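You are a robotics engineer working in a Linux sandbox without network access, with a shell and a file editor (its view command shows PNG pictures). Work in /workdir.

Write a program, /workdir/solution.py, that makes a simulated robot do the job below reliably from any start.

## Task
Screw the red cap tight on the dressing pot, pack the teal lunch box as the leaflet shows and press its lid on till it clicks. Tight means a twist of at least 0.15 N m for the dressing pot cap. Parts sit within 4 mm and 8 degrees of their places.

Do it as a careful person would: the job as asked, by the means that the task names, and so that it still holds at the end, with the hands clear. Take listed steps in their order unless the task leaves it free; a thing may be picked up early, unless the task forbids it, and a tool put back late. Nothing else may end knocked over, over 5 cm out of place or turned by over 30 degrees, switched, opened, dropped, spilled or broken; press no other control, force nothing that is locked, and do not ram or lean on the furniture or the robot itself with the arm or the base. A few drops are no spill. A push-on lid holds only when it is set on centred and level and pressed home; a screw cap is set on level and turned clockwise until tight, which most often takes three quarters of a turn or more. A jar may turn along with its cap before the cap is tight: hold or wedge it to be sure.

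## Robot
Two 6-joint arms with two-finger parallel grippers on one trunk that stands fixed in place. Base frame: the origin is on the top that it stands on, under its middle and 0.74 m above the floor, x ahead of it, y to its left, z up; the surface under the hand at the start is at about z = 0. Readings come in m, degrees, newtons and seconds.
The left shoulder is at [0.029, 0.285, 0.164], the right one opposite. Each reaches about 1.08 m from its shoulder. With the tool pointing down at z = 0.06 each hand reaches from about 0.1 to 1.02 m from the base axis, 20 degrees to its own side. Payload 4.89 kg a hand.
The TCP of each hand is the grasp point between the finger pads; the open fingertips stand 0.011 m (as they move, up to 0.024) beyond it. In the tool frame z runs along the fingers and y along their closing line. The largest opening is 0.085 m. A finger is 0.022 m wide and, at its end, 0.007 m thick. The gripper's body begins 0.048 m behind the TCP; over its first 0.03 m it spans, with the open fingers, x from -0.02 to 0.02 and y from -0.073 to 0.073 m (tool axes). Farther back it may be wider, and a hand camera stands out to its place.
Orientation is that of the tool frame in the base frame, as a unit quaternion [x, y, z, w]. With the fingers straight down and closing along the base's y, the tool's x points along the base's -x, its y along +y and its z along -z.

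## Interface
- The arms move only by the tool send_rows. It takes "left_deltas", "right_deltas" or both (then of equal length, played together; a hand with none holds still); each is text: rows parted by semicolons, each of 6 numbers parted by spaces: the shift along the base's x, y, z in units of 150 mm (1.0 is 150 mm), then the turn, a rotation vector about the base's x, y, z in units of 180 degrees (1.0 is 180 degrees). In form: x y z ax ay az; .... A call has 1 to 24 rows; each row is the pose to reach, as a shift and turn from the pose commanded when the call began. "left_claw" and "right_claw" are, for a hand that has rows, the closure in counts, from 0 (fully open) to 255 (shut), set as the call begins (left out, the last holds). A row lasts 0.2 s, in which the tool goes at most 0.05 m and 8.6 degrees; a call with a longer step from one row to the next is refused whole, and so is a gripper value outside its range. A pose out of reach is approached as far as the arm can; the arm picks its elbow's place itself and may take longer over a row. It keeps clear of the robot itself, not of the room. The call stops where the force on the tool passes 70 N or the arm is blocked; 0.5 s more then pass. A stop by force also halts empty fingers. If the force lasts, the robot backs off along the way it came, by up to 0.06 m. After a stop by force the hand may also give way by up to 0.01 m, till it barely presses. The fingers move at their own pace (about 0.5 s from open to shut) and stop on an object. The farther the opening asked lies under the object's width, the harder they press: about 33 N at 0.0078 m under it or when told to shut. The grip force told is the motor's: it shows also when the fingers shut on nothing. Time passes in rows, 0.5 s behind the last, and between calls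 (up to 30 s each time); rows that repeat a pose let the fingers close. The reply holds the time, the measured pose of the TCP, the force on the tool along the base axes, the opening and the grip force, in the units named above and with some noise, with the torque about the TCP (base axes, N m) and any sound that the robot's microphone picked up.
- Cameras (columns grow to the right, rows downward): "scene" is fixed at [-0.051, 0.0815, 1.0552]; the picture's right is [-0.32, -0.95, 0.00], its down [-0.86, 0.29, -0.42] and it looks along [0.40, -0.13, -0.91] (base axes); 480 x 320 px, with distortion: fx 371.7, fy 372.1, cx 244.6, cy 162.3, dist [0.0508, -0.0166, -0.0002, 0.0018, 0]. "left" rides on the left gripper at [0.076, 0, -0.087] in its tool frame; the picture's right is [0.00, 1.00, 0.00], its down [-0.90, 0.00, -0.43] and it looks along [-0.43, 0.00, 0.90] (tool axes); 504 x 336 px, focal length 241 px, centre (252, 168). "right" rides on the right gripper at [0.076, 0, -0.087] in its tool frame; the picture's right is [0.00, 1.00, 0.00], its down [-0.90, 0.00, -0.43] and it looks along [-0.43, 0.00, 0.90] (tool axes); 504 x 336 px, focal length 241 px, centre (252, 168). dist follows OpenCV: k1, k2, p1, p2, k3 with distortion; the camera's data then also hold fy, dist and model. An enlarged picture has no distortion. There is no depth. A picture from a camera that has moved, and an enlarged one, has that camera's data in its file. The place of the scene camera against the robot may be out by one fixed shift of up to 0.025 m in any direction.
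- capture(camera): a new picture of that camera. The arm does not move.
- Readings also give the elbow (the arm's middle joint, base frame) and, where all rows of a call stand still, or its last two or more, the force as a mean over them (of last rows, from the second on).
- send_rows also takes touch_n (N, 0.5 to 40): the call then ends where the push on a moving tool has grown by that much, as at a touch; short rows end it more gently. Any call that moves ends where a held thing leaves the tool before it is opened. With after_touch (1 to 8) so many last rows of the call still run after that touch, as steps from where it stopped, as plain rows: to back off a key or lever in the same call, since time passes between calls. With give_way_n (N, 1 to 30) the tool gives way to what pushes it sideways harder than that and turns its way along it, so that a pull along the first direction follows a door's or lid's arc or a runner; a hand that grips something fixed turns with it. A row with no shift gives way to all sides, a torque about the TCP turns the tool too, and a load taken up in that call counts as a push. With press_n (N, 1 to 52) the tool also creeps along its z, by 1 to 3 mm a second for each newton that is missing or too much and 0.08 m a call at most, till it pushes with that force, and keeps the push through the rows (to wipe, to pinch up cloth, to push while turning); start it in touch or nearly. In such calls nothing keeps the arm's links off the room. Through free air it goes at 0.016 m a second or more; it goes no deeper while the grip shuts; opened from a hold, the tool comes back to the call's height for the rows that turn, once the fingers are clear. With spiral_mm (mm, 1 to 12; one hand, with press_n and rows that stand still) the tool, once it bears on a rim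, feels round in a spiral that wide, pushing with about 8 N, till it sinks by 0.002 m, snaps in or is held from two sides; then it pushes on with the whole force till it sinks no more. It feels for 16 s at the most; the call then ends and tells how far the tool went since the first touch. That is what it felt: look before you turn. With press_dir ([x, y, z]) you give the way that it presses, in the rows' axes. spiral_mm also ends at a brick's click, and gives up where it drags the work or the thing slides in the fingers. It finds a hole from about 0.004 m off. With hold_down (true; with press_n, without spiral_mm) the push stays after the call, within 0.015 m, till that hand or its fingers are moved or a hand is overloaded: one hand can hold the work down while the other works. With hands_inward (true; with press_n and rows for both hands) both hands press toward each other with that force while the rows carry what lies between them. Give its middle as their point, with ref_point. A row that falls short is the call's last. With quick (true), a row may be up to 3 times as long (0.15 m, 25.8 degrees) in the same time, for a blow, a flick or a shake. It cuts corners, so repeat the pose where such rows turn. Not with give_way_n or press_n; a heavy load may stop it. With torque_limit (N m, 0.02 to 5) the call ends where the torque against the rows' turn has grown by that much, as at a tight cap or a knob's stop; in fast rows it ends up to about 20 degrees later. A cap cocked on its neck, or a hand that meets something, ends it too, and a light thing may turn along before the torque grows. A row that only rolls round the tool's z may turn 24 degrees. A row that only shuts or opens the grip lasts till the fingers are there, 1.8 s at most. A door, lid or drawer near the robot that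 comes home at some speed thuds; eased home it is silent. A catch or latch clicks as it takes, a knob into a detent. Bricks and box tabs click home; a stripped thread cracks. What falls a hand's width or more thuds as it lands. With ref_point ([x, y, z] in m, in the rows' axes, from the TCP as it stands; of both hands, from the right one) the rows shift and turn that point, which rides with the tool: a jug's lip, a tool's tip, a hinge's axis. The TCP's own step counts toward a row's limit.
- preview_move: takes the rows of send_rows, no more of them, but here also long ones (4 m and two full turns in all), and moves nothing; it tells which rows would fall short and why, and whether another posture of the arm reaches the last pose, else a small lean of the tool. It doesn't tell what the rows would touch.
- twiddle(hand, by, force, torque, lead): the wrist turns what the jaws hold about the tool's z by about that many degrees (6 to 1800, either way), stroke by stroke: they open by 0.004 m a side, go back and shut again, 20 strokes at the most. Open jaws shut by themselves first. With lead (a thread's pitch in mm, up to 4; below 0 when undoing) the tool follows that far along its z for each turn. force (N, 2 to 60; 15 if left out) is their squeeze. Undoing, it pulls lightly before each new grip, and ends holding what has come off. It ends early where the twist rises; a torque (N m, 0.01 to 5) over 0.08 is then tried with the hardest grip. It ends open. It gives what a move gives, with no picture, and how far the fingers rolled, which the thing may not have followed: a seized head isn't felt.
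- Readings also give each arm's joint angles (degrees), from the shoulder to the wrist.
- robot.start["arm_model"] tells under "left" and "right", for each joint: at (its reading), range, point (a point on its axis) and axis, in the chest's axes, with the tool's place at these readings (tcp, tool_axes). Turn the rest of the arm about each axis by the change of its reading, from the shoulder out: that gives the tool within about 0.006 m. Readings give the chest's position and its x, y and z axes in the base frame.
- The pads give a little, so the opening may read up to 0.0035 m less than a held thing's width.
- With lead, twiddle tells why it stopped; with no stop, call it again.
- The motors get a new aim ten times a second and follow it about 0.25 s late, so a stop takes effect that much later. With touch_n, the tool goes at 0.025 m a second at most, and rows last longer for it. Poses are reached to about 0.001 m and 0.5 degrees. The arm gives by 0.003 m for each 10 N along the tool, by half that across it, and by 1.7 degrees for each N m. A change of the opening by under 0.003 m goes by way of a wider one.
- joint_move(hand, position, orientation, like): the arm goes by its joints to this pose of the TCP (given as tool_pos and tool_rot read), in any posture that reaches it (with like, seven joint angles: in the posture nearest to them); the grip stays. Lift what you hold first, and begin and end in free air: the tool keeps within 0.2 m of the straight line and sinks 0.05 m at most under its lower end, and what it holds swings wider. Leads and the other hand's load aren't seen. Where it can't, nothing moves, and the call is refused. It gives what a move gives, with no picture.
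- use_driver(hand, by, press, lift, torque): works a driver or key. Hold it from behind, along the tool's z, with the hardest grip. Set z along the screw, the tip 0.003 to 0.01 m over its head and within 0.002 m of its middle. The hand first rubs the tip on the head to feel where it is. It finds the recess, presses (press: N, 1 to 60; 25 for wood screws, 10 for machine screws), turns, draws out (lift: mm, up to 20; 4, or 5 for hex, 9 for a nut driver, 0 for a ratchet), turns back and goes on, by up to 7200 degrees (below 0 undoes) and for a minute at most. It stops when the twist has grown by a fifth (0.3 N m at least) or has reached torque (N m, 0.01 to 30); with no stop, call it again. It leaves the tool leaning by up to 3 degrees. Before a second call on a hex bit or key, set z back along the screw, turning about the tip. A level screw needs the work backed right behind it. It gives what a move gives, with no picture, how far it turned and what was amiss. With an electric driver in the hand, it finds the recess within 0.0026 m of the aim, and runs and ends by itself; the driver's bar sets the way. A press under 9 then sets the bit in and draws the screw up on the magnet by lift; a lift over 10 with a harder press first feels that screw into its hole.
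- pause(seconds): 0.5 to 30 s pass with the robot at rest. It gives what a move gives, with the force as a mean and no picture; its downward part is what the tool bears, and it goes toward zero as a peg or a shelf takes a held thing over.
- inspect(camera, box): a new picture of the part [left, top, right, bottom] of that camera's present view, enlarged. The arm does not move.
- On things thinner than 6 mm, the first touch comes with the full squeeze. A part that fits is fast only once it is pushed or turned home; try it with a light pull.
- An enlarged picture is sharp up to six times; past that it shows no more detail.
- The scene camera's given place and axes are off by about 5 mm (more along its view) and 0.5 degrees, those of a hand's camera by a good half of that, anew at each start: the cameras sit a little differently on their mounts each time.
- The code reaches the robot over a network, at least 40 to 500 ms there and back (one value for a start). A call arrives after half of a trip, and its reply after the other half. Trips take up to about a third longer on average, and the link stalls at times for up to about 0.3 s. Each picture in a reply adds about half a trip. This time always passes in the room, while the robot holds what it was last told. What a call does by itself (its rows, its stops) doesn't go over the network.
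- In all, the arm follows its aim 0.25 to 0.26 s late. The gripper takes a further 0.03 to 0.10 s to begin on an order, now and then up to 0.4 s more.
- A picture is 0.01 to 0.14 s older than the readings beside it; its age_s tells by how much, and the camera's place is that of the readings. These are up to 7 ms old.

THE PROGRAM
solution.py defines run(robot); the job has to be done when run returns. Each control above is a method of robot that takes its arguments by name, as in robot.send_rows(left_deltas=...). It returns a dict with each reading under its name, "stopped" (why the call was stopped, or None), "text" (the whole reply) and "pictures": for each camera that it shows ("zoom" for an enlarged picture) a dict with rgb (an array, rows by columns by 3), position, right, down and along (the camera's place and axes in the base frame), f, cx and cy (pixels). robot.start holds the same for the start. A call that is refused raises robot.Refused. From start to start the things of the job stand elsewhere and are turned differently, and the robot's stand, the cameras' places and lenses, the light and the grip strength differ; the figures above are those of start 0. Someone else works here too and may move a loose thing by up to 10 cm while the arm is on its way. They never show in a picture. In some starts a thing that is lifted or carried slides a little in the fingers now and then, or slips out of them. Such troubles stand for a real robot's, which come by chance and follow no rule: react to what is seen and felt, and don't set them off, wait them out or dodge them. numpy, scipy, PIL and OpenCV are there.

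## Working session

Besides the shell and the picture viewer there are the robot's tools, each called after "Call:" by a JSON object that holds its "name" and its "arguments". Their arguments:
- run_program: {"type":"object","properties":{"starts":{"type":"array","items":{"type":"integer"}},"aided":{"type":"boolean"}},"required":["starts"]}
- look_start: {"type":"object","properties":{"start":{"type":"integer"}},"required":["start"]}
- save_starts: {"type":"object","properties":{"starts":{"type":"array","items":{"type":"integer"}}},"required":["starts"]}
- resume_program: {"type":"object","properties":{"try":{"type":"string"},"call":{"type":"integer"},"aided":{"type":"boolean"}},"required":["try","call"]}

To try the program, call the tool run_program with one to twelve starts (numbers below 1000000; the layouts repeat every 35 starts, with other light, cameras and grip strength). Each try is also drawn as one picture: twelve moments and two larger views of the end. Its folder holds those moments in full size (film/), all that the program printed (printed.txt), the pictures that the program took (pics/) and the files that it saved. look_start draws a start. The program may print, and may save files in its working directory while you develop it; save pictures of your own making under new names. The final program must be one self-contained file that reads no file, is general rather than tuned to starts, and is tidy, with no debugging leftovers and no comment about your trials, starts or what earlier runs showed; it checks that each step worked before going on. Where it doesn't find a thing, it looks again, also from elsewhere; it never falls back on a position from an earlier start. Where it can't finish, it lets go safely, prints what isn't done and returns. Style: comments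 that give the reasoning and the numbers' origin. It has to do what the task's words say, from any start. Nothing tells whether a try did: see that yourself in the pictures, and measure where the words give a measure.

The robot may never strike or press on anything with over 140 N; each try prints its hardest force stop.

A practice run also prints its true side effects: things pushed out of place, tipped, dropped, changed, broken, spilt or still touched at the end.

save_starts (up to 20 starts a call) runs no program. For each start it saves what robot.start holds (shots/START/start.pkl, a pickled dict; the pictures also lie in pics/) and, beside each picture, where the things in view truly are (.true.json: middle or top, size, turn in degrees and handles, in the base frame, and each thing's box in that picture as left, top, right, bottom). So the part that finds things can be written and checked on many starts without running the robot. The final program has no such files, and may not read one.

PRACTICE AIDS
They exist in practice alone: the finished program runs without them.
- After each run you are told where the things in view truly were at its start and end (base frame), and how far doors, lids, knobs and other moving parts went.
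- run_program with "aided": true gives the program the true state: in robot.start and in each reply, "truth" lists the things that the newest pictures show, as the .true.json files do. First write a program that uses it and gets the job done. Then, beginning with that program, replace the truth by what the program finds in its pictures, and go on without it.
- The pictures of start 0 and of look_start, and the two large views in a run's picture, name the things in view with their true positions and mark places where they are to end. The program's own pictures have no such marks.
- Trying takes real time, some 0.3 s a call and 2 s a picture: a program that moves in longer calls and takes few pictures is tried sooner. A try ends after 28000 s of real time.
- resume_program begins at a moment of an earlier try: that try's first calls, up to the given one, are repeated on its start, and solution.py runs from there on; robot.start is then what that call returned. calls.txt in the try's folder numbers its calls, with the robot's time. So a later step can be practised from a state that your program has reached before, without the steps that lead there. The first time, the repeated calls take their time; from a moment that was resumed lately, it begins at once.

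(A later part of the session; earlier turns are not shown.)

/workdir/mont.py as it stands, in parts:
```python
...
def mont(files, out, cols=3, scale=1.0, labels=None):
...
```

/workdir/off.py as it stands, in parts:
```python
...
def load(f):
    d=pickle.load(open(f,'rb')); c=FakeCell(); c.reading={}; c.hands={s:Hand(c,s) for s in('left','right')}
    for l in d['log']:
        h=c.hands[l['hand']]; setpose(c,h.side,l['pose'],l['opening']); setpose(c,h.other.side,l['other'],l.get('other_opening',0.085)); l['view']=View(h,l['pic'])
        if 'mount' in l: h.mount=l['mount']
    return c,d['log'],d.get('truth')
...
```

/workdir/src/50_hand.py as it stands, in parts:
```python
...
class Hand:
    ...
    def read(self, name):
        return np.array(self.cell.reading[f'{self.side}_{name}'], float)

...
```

View /workdir/start0/pics/000_scene.png

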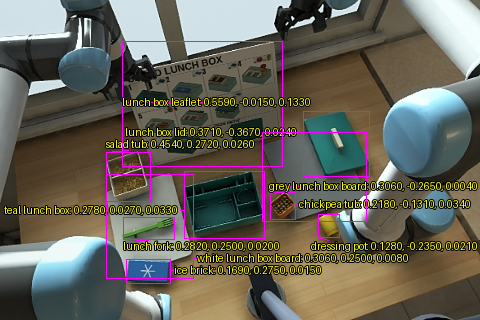

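```bash
cd /workdir; cat v/starts.txt | cut -c1-110 | head -150; ls start0/pics; ls runs
```

```text
0 [0.5335, 0.1745, 0.3058] [0.5901, -0.2966, 0.2907] [-0.0, -0.0001, 0.1641] [-0.05  0.08  1.06]
     teal lunch box [0.278, 0.027, 0.033] [0.2, 0.135, 0.066] -94.0 0
     ice brick [0.169, 0.275, 0.015] [0.11, 0.055, 0.016] 69.0 8
     salad tub [0.454, 0.272, 0.026] [0.127, 0.097, 0.04] 2.0 6
     chickpea tub [0.218, -0.131, 0.034] [0.058, 0.046, 0.056] 109.0 11
     dressing pot [0.128, -0.235, 0.021] [0.042, 0.042, 0.056] -86.0 90
     lunch fork [0.282, 0.25, 0.02] [0.145, 0.022, 0.008] -90.0 0
     lunch box lid [0.371, -0.367, 0.024] [0.208, 0.142, 0.036] 177.0 3
     lunch box leafle [0.559, -0.015, 0.133] [0.42, 0.193, 0.265] -93.0 0
     white lunch box  [0.306, 0.25, 0.008] [0.2, 0.26, 0.016] -90.0 0
     grey lunch box b [0.306, -0.265, 0.004] [0.24, 0.26, 0.008] -90.0 0
1 [0.4741, 0.4116, 0.3544] [0.466, -0.0907, 0.3504] [0.0001, 0.0001, 0.164] [-0.27 -1.28  1.12]
     teal lunch box [0.204, 0.092, 0.033] [0.2, 0.135, 0.066] -174.0 0
     ice brick [0.381, 0.203, 0.012] [0.11, 0.055, 0.016] -132.0 4
     salad tub [0.448, 0.412, 0.028] [0.127, 0.097, 0.04] -124.0 0
     chickpea tub [0.299, -0.03, 0.033] [0.058, 0.046, 0.056] -8.0 14
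     dressing pot [0.154, -0.031, 0.028] [0.042, 0.042, 0.056] -141.0 0
     lunch fork [0.333, 0.353, 0.02] [0.145, 0.022, 0.008] -89.0 0
     dressing pot cap [0.236, -0.163, 0.015] [0.044, 0.044, 0.014] -105.0 0
     lunch box lid [0.428, -0.242, 0.025] [0.208, 0.142, 0.036] 94.0 3
     lunch box leafle [0.606, 0.1, 0.133] [0.42, 0.193, 0.265] -90.0 0
     grey lunch box b [0.356, -0.165, 0.004] [0.24, 0.26, 0.008] -90.0 0
     white lunch box  [0.357, 0.353, 0.008] [0.2, 0.26, 0.016] -89.0 0
2 [0.5283, 0.3331, 0.2891] [0.5493, -0.1128, 0.2926] [0.0, -0.0001, 0.1642] [ 0.03 -0.62  0.63]
     teal lunch box [0.372, 0.114, 0.033] [0.2, 0.135, 0.066] -87.0 0
     ice brick [0.21, 0.325, 0.014] [0.11, 0.055, 0.016] -179.0 6
     salad tub [0.463, 0.439, 0.028] [0.127, 0.097, 0.04] -179.0 0
     chickpea tub [0.195, 0.053, 0.028] [0.058, 0.046, 0.056] 59.0 0
     dressing pot [0.208, -0.237, 0.032] [0.042, 0.042, 0.056] 171.0 15
     lunch fork [0.33, 0.363, 0.02] [0.145, 0.022, 0.008] -89.0 0
     dressing pot cap [0.211, -0.08, 0.012] [0.044, 0.044, 0.014] 180.0 13
     lunch box lid [0.384, -0.123, 0.026] [0.208, 0.142, 0.036] 87.0 0
     lunch box leafle [0.606, 0.082, 0.133] [0.42, 0.193, 0.265] -88.0 0
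     white lunch box  [0.354, 0.364, 0.008] [0.2, 0.26, 0.016] -89.0 0
     grey lunch box b [0.356, -0.165, 0.004] [0.24, 0.26, 0.008] -90.0 0
3 [0.5039, 0.3819, 0.2816] [0.6533, -0.282, 0.2722] [-0.0001, 0.0, 0.164] [-0.43  0.79  1.54]
     teal lunch box [0.189, 0.054, 0.033] [0.2, 0.135, 0.066] 175.0 0
     ice brick [0.053, 0.219, 0.008] [0.11, 0.055, 0.016] -104.0 0
     salad tub [0.401, 0.348, 0.028] [0.127, 0.097, 0.04] -9.0 0
     chickpea tub [0.059, -0.295, 0.028] [0.058, 0.046, 0.056] 7.0 0
     dressing pot [0.134, -0.156, 0.028] [0.042, 0.042, 0.056] -34.0 0
     lunch fork [0.286, 0.316, 0.02] [0.145, 0.022, 0.008] -90.0 0
     dressing pot cap [0.1, -0.072, 0.007] [0.044, 0.044, 0.014] -86.0 0
     lunch box lid [0.35, -0.228, 0.026] [0.208, 0.142, 0.036] -92.0 0
     white lunch box  [0.31, 0.316, 0.008] [0.2, 0.26, 0.016] -90.0 0
     lunch box leafle [0.567, 0.029, 0.133] [0.42, 0.193, 0.265] -90.0 0
     grey lunch box b [0.31, -0.227, 0.004] [0.24, 0.26, 0.008] -92.0 0
4 [0.5608, 0.0175, 0.2611] [0.477, -0.4626, 0.3242] [-0.0001, 0.0, 0.1641] [0.04 0.01 1.1 ]
     teal lunch box [0.183, -0.012, 0.033] [0.2, 0.135, 0.066] -9.0 0
     ice brick [0.096, 0.162, 0.008] [0.11, 0.055, 0.016] 12.0 0
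     salad tub [0.381, 0.145, 0.028] [0.127, 0.097, 0.04] 96.0 0
     chickpea tub [0.408, -0.044, 0.028] [0.058, 0.046, 0.056] -118.0 0
     dressing pot [0.006, -0.256, 0.028] [0.042, 0.042, 0.056] 148.0 0
     lunch fork [0.282, 0.2, 0.02] [0.145, 0.022, 0.008] -90.0 0
     dressing pot cap [0.228, -0.338, 0.015] [0.044, 0.044, 0.014] 63.0 0
     lunch box lid [0.344, -0.337, 0.026] [0.208, 0.142, 0.036] -91.0 0
     lunch box leafle [0.573, -0.072, 0.133] [0.42, 0.193, 0.265] -90.0 0
     grey lunch box b [0.304, -0.336, 0.004] [0.24, 0.26, 0.008] -91.0 0
     white lunch box  [0.306, 0.2, 0.008] [0.2, 0.26, 0.016] -90.0 0
5 [0.5804, 0.2494, 0.3306] [0.523, -0.202, 0.2851] [-0.0001, -0.0, 0.1638] [0.05 0.05 1.08]
     teal lunch box [0.352, 0.004, 0.033] [0.2, 0.135, 0.066] 16.0 0
     ice brick [0.231, 0.183, 0.016] [0.11, 0.055, 0.016] -70.0 0
     salad tub [0.417, 0.349, 0.028] [0.127, 0.097, 0.04] 158.0 0
     chickpea tub [0.109, 0.02, 0.028] [0.058, 0.046, 0.056] 20.0 0
     dressing pot [0.164, -0.157, 0.028] [0.042, 0.042, 0.056] -27.0 0
     lunch fork [0.306, 0.251, 0.02] [0.145, 0.022, 0.008] -89.0 0
     dressing pot cap [0.104, -0.289, 0.007] [0.044, 0.044, 0.014] -158.0 0
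     lunch box lid [0.367, -0.249, 0.026] [0.208, 0.142, 0.036] -108.0 0
     lunch box leafle [0.607, 0.012, 0.133] [0.42, 0.193, 0.265] -88.0 0
     grey lunch box b [0.356, -0.269, 0.004] [0.24, 0.26, 0.008] -89.0 0
     white lunch box  [0.33, 0.251, 0.008] [0.2, 0.26, 0.016] -89.0 0
6 [0.5511, 0.1055, 0.343] [0.6203, -0.4995, 0.3311] [0.0001, -0.0002, 0.1639] [ 0.04 -0.03  1.15]
     teal lunch box [0.344, 0.002, 0.033] [0.2, 0.135, 0.066] -87.0 0
     ice brick [0.231, 0.185, 0.016] [0.11, 0.055, 0.016] -69.0 11
     salad tub [0.438, 0.327, 0.028] [0.127, 0.097, 0.04] -172.0 0
     chickpea tub [0.175, 0.03, 0.028] [0.058, 0.046, 0.056] 32.0 0
     dressing pot [0.211, -0.279, 0.033] [0.042, 0.042, 0.056] 143.0 17
     lunch fork [0.332, 0.269, 0.02] [0.145, 0.022, 0.008] -85.0 0
     dressing pot cap [0.242, -0.37, 0.015] [0.044, 0.044, 0.014] 158.0 0
     lunch box lid [0.418, -0.342, 0.026] [0.208, 0.142, 0.036] 83.0 0
     lunch box leafle [0.606, 0.0, 0.133] [0.42, 0.193, 0.265] -90.0 0
     white lunch box  [0.356, 0.271, 0.008] [0.2, 0.26, 0.016] -85.0 0
7 [0.5579, 0.0586, 0.3616] [0.6162, -0.433, 0.3271] [0.0001, -0.0, 0.164] [-0.1  -1.18  0.89]
     teal lunch box [0.28, -0.067, 0.033] [0.2, 0.135, 0.066] -87.0 0
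     ice brick [0.11, 0.086, 0.014] [0.11, 0.055, 0.016] 172.0 6
     salad tub [0.396, 0.216, 0.027] [0.127, 0.097, 0.04] -69.0 6
     chickpea tub [0.208, -0.495, 0.032] [0.058, 0.046, 0.056] 111.0 13
     dressing pot [0.244, -0.287, 0.036] [0.042, 0.042, 0.056] 41.0 0
     dressing pot cap [0.036, -0.19, 0.007] [0.044, 0.044, 0.014] 29.0 0
     lunch box lid [0.404, -0.331, 0.026] [0.208, 0.142, 0.036] 82.0 0
     lunch box leafle [0.609, -0.062, 0.133] [0.42, 0.193, 0.265] -90.0 0
     grey lunch box b [0.356, -0.365, 0.004] [0.24, 0.26, 0.008] -90.0 0
8 [0.5686, 0.2786, 0.3057] [0.5366, -0.1636, 0.272] [0.0, 0.0, 0.164] [ 0.08 -0.77  0.68]
     teal lunch box [0.217, 0.039, 0.033] [0.2, 0.135, 0.066] -179.0 0
     ice brick [0.216, 0.336, 0.015] [0.11, 0.055, 0.016] 110.0 8
     salad tub [0.456, 0.34, 0.028] [0.127, 0.097, 0.04] -169.0 0
     chickpea tub [0.401, -0.044, 0.028] [0.058, 0.046, 0.056] 50.0 0
     dressing pot [0.115, -0.083, 0.028] [0.042, 0.042, 0.056] 13.0 0
     lunch fork [0.332, 0.25, 0.02] [0.145, 0.022, 0.008] -90.0 0
     dressing pot cap [0.204, -0.293, 0.012] [0.044, 0.044, 0.014] 11.0 13
     lunch box lid [0.388, -0.302, 0.026] [0.208, 0.142, 0.036] -92.0 0
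     lunch box leafle [0.6, -0.04, 0.133] [0.42, 0.193, 0.265] -89.0 0
     grey lunch box b [0.348, -0.301, 0.004] [0.24, 0.26, 0.008] -92.0 0
     white lunch box  [0.356, 0.25, 0.008] [0.2, 0.26, 0.016] -90.0 0
9 [0.5608, 0.0149, 0.3499] [0.5948, -0.4493, 0.3049] [0.0, -0.0001, 0.1639] [0.06 0.04 1.11]
     teal lunch box [0.215, -0.08, 0.033] [0.2, 0.135, 0.066] -107.0 0
     ice brick [0.314, 0.118, 0.016] [0.11, 0.055, 0.016] -24.0 0
     salad tub [0.356, 0.24, 0.028] [0.127, 0.097, 0.04] 176.0 0
     chickpea tub [0.418, -0.109, 0.028] [0.058, 0.046, 0.056] -179.0 0
     dressing pot [0.457, -0.228, 0.033] [0.042, 0.042, 0.056] -51.0 17
     lunch fork [0.242, 0.194, 0.02] [0.145, 0.022, 0.008] -102.0 0
     dressing pot cap [0.103, -0.27, 0.007] [0.044, 0.044, 0.014] -104.0 0
     lunch box lid [0.412, -0.466, 0.026] [0.208, 0.142, 0.036] 82.0 0
     lunch box leafle [0.605, -0.048, 0.133] [0.42, 0.193, 0.265] -91.0 0
     grey lunch box b [0.355, -0.36, 0.004] [0.24, 0.26, 0.008] -92.0 0
10 [0.5105, 0.233, 0.2589] [0.5238, -0.3256, 0.3215] [0.0002, -0.0001, 0.1642] [-0.13  0.06  1.04]
     teal lunch box [0.37, 0.07, 0.033] [0.2, 0.135, 0.066] -13.0 0
     ice brick [0.161, 0.244, 0.013] [0.11, 0.055, 0.016] 41.0 6
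     salad tub [0.42, 0.365, 0.028] [0.127, 0.097, 0.04] 94.0 0
     chickpea tub [0.138, 0.095, 0.028] [0.058, 0.046, 0.056] 124.0 0
     lunch fork [0.306, 0.299, 0.02] [0.145, 0.022, 0.008] -100.0 0
     dressing pot cap [0.225, -0.35, 0.007] [0.044, 0.044, 0.014] 61.0 0
     lunch box lid [0.371, -0.206, 0.026] [0.208, 0.142, 0.036] 176.0 0
     lunch box leafle [0.609, 0.046, 0.133] [0.42, 0.193, 0.265] -89.0 0
     white lunch box  [0.329, 0.295, 0.008] [0.2, 0.26, 0.016] -100.0 0
     grey lunch box b [0.356, -0.165, 0.004] [0.24, 0.26, 0.008] -90.0 0
11 [0.5325, 0.177, 0.3003] [0.5401, -0.387, 0.3429] [-0.0, 0.0002, 0.1639] [0.01 0.14 1.03]
     teal lunch box [0.378, -0.007, 0.033] [0.2, 0.135, 0.066] 59.0 0
     ice brick [0.113, 0.185, 0.012] [0.11, 0.055, 0.016] -125.0 5
     salad tub [0.418, 0.302, 0.028] [0.127, 0.097, 0.04] 19.0 0
     chickpea tub [0.129, -0.257, 0.028] [0.058, 0.046, 0.056] 119.0 0
     dressing pot [0.259, -0.431, 0.021] [0.042, 0.042, 0.056] -2.0 90
     lunch fork [0.273, 0.266, 0.02] [0.145, 0.022, 0.008] -96.0 0
     dressing pot cap [0.223, -0.158, 0.012] [0.044, 0.044, 0.014] -167.0 15
     lunch box lid [0.396, -0.265, 0.026] [0.208, 0.142, 0.036] -90.0 0
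     lunch box leafle [0.62, -0.022, 0.133] [0.42, 0.193, 0.265] -90.0 0
     white lunch box  [0.297, 0.263, 0.008] [0.2, 0.26, 0.016] -96.0 0
     grey lunch box b [0.356, -0.265, 0.004] [0.24, 0.26, 0.008] -90.0 0
12 [0.4738, 0.0308, 0.298] [0.383, -0.4778, 0.3091] [0.0001, -0.0, 0.1641] [ 0.11 -0.25  1.02]
     teal lunch box [0.384, -0.048, 0.033] [0.2, 0.135, 0.066] 98.0 0
     ice brick [0.229, 0.176, 0.016] [0.11, 0.055, 0.016] 179.0 0
     salad tub [0.406, 0.171, 0.028] [0.127, 0.097, 0.04] 83.0 0
     chickpea tub [0.191, -0.021, 0.028] [0.058, 0.046, 0.056] -133.0 0
     dressing pot [0.358, -0.477, 0.028] [0.042, 0.042, 0.056] -178.0 0
     lunch fork [0.325, 0.205, 0.02] [0.145, 0.022, 0.008] -95.0 0
     dressing pot cap [0.231, -0.361, 0.015] [0.044, 0.044, 0.014] -67.0 0
     lunch box lid [0.396, -0.315, 0.026] [0.208, 0.142, 0.036] -90.0 0
     lunch box leafle [0.62, -0.053, 0.133] [0.42, 0.193, 0.265] -89.0 0
     grey lunch box b [0.356, -0.315, 0.004] [0.24, 0.26, 0.008] -90.0 0
     white lunch box  [0.349, 0.203, 0.008] [0.2, 0.26, 0.016] -95.0 0
000_left.json
000_left.png
000_right.json
000_right.png
000_scene.json
000_scene.png
002_start0
004_start16
005_start16
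006_start16
007_start16
008_start0
008_start3
009_start0
009_start1
009_start11
009_start13
009_start15
009_start17
009_start2
009_start20
009_start4
009_start6
009_start7
009_start8
010_start16
011_start16
012_start1
012_start13
012_start16
012_start2
013_start16
014_start16
014_start51
015_start51
016_start13
016_start48
```

```bash
cd /workdir; cat collect.py; cat mont.py; cat start0/pics/000_scene.json; cat start0/pics/000_left.json
```

```text
import pickle, time
class Tab:
    def __init__(s): s.t={}
    def upd(s,r):
        for t in r.get('truth',[]): s.t[t['name']]=t
    def wall_gap(s,b):
        l=s.t.get('lunch box leaflet',{'centre':[.56,-.1]})['centre']
        return np.minimum(l[1]+0.64-b[...,1]-b[...,3],np.minimum(b[...,1]+0.8,l[0]+0.14-b[...,0])-b[...,3]).min(-1)
    def thing_gap(s,b,skip=(),floor=True):
        g=[(b[...,2]-b[...,3]).min(-1)+(0 if floor else 1)]
        for n,t in s.t.items():
            if n in skip or 'board' in n: continue
            T=shift(t['centre'])@turn(Z*t['yaw']); h=np.array(t['size'])/2
            if 'leaflet' in n: T=T@shift([0,-0.008,0])@turn(-X*33); h=np.array([0.21,0.012,0.16])
            g.append(block_gap(b,T,h))
        return np.min(g,0)
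class Cell: pass
_follow=Hand.follow
def follow(self,way,*a,**k):
    try: _follow(self,way,*a,**k)
    except Trouble as e:
        rows=subdivide([self.pose]+[way[-1]],1,100)
        print('FELL',self.side,self.pose[:3,3].round(3),way[-1][:3,3].round(3),self.read('joint angles'),np.round(self.air(self.pose[None]),3).ravel(),ball_gap(self.balls(self.pose[None]),self.other.balls(self.other.pose[None])).round(3),[l for l in self.cell.reading['text'].split('\n') if not l.startswith(('left_','right_','chest'))])
        raise
Hand.follow=follow
def run(robot):
    c=Cell(); c.robot=robot; c.reading=robot.start; c.table=Tab(); c.hands={s:Hand(c,s) for s in('left','right')}
    c.table.upd(robot.start); log=[]; t0=time.time()
    def keep(h,name,pts=None):
        rec={}
        class R:
            def __getattr__(s,k):
                def f(**kw):
                    rec['r']=getattr(robot,k)(**kw); return rec['r']
                return f
        c.robot=R(); v=h.picture(pts); c.robot=robot; c.table.upd(rec['r'])
        log.append(dict(name=name,hand=h.side,pic=v.pic,pose=h.pose,opening=h.opening,other=h.other.pose))
    for h in c.hands.values():
        h.follow([shift(Z*max(0,0.36-h.pose[2,3]))@h.pose])
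    for side,s in(('left',1),('right',-1)):
        c.hands[side].go(pointing_down([0.32,0.24*s,0.38],0,22))
    for h in c.hands.values(): keep(h,'survey')
    for side,s in(('left',1),('right',-1)):
        h=c.hands[side]; h.go(pointing_down([0.30,0.3*s,0.33],-100*s,5)); keep(h,'survey')
    for side,s in(('left',1),('right',-1)):
        h=c.hands[side]; t=c.table.t['teal lunch box']; p=np.array(t['centre'])
        P,D=h.viewpoints(p,0.32,leans=(-10,10,30),skip=('teal lunch box',))
        pts=np.array(list(itertools.product((-1,1),repeat=3)))*(np.array(t['size'])/2+0.005)
        for yaw,lean in((-110*s,-10),(-30*s,30),(50*s,-10)):
            want=pointing_down([0,0,0],yaw,lean)
            for i in np.argsort([gap(want,q)[1] for q in P])[:3]:
                try: h.look_from(P[i],p); break
                except Trouble as e: print('cal',e)
            keep(h,'cal',apply(shift(p)@turn(Z*t['yaw']),pts)); log[-1]['truth']=dict(t)
    for n,t in list(c.table.t.items()):
        if 'board' in n or 'leaflet' in n or 'teal' in n: continue
        t=c.table.t[n]; p=np.array(t['centre']); h=c.hands['left' if p[1]>0.05 else 'right']
        rad=np.linalg.norm(t['size'])/2; dist=0.17+rad*0.8
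        prev=None
        for k in range(2):
            P,D=h.viewpoints(p,dist,skip=(n,))
            if len(P)<4: h=h.other; P,D=h.viewpoints(p,dist,skip=(n,))
            cost=[h.effort(q)+(0 if prev is None else 2*max(0,32-angle_between(d,prev)))+0.3*abs(angle_between(d,Z)-22) for q,d in zip(P,D)]
            try:
                i=np.argmin(cost); h.look_from(P[i],p); prev=D[i]
            except (Trouble,ValueError) as e: print(n,len(P),e); continue
            pts=np.array(list(itertools.product((-1,1),repeat=3)))*(np.array(t['size'])/2+0.01)
            keep(h,n,apply(shift(p)@turn(Z*t['yaw']),pts)); log[-1]['truth']=dict(c.table.t[n])
    pickle.dump(dict(log=log,truth=c.table.t),open('data.pkl','wb'))
    print('real',round(time.time()-t0),len(log),'pics')
import sys, cv2, numpy as np
def mont(files, out, cols=3, scale=1.0, labels=None):
    ims=[cv2.imread(f) if isinstance(f,str) else f for f in files]
    h=max(i.shape[0] for i in ims); w=max(i.shape[1] for i in ims)
    rows=(len(ims)+cols-1)//cols
    M=np.zeros((rows*h,cols*w,3),np.uint8)
    for k,i in enumerate(ims):
        i=i.copy()
        if labels: cv2.putText(i,str(labels[k]),(4,16),0,0.55,(0,255,255),2)
        M[k//cols*h:k//cols*h+i.shape[0],k%cols*w:k%cols*w+i.shape[1]]=i
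    if scale!=1: M=cv2.resize(M,None,fx=scale,fy=scale,interpolation=cv2.INTER_AREA if scale<1 else cv2.INTER_CUBIC)
    cv2.imwrite(out,M)
if __name__=='__main__':
    mont(sys.argv[3:],sys.argv[1],int(sys.argv[2]),labels=[f.split('/')[-1][:-4] for f in sys.argv[3:]])
{"position": [-0.051, 0.0815, 1.0552], "right": [-0.316, -0.9488, 0.0], "down": [-0.8613, 0.2869, -0.4193], "along": [0.3978, -0.1325, -0.9079], "f": 371.7, "cx": 244.6, "cy": 162.3, "fy": 372.1, "dist": [0.0508, -0.0166, -0.0002, 0.0018, 0], "model": "radial", "age_s": 0.089}{"position": [0.4571, 0.1753, 0.3918], "right": [0.0004, 1.0, -0.0001], "down": [0.9027, -0.0003, 0.4303], "along": [0.4303, -0.0002, -0.9027], "f": 240.9, "cx": 252.0, "cy": 168.0, "age_s": 0.027}
```

```bash
cd /workdir; cat > t_m.py <<'E'
exec(open('off.py').read())
ims=[]
for i in (0,1,13):
    c,L,tr=load(f'data/c{i}.pkl')
    for n in ('chickpea tub','salad tub','dressing pot','dressing pot cap'):
        v=[l['view'] for l in L if l['name']==n]
        ims.append(np.clip(v[0].rgb[:,:,::-1],0,255).astype(np.uint8) if v else np.zeros((336,504,3),np.uint8))
mont(ims,'v/m.png',4,0.6)
E
python t_m.py; cat t_fit.py; ls data
```

```text
exec(open('off.py').read())
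ims=[];lab=[];out={}
for i in STARTS:
    c,L,tr=load(f'data/c{i}.pkl'); s=f'{i:2d}'
    for h in c.hands.values():
        ls=[l for l in L if l['name']=='cal' and l['hand']==h.side]
        f=Fit(BOX,[l['view'] for l in ls],tpose(ls[0]['truth']),ON_THE_TABLE,FAR_REACH,hand=h)
        s+=f" | {h.side[0]} {np.round((f.pose[:2,3]-ls[0]['truth']['centre'][:2])*1000,1)} {yaw_of(f.pose):.2f} m{np.round(h.mount[:3,3]*1000,1)} {turn_between(np.eye(4),h.mount).round(2)} {f.share:.2f}"
    print(s)
    for n,p in NAMES.items():
        ls=[l for l in L if l['name']==n]
        if len(ls)<2: continue
        t=ls[-1]['truth']; g=tpose(t)
        gs=[g] if t['tilt']<60 else [g@shift(p.middle)@turn(Y*a)@shift(-p.middle) for a in range(0,360,45)]
        f=max((Fit(p,[l['view'] for l in ls],g) for g in gs),key=lambda f:f.share)
        out.setdefault(n,[]).append((i,np.round((apply(f.pose,p.middle)-t['centre'])*1000,1),round(tilt_of(f.pose)-t['tilt'],1),round(yaw_of(f.pose)-t['yaw'],1) if p.turns else 0,round(f.share,2)))
        for l in ls: l['fit']=f.pose
        if n==sys.argv[1]: ims.append(draw(ls[0]['view'],p,f.pose)); lab.append(i)
    for l in L: l['mount']=c.hands[l['hand']].mount; del l['view']
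    pickle.dump(dict(log=L,truth=tr),open(f'data/f{i}.pkl','wb'))
for n,o in out.items():
    E=np.array([[*e,a,b,s] for _,e,a,b,s in o]); print(n,'mean',np.median(E,0).round(2),'mad',np.median(abs(E-np.median(E,0)),0).round(2),'bad',[(i,*e,a,b,s) for i,e,a,b,s in o if abs(e).max()>1.5 or abs(a)>2 or abs(b)>2].__repr__().replace('np.float64',''))
mont(ims,'v/a.png',4,0.8,labels=lab)
c0.pkl
c1.pkl
c11.pkl
c13.pkl
c15.pkl
c17.pkl
c2.pkl
c20.pkl
c3.pkl
c4.pkl
c6.pkl
c7.pkl
c8.pkl
f0.pkl
f1.pkl
f11.pkl
f13.pkl
f15.pkl
f17.pkl
f2.pkl
f20.pkl
f4.pkl
f6.pkl
f7.pkl
f8.pkl
self.pkl
```

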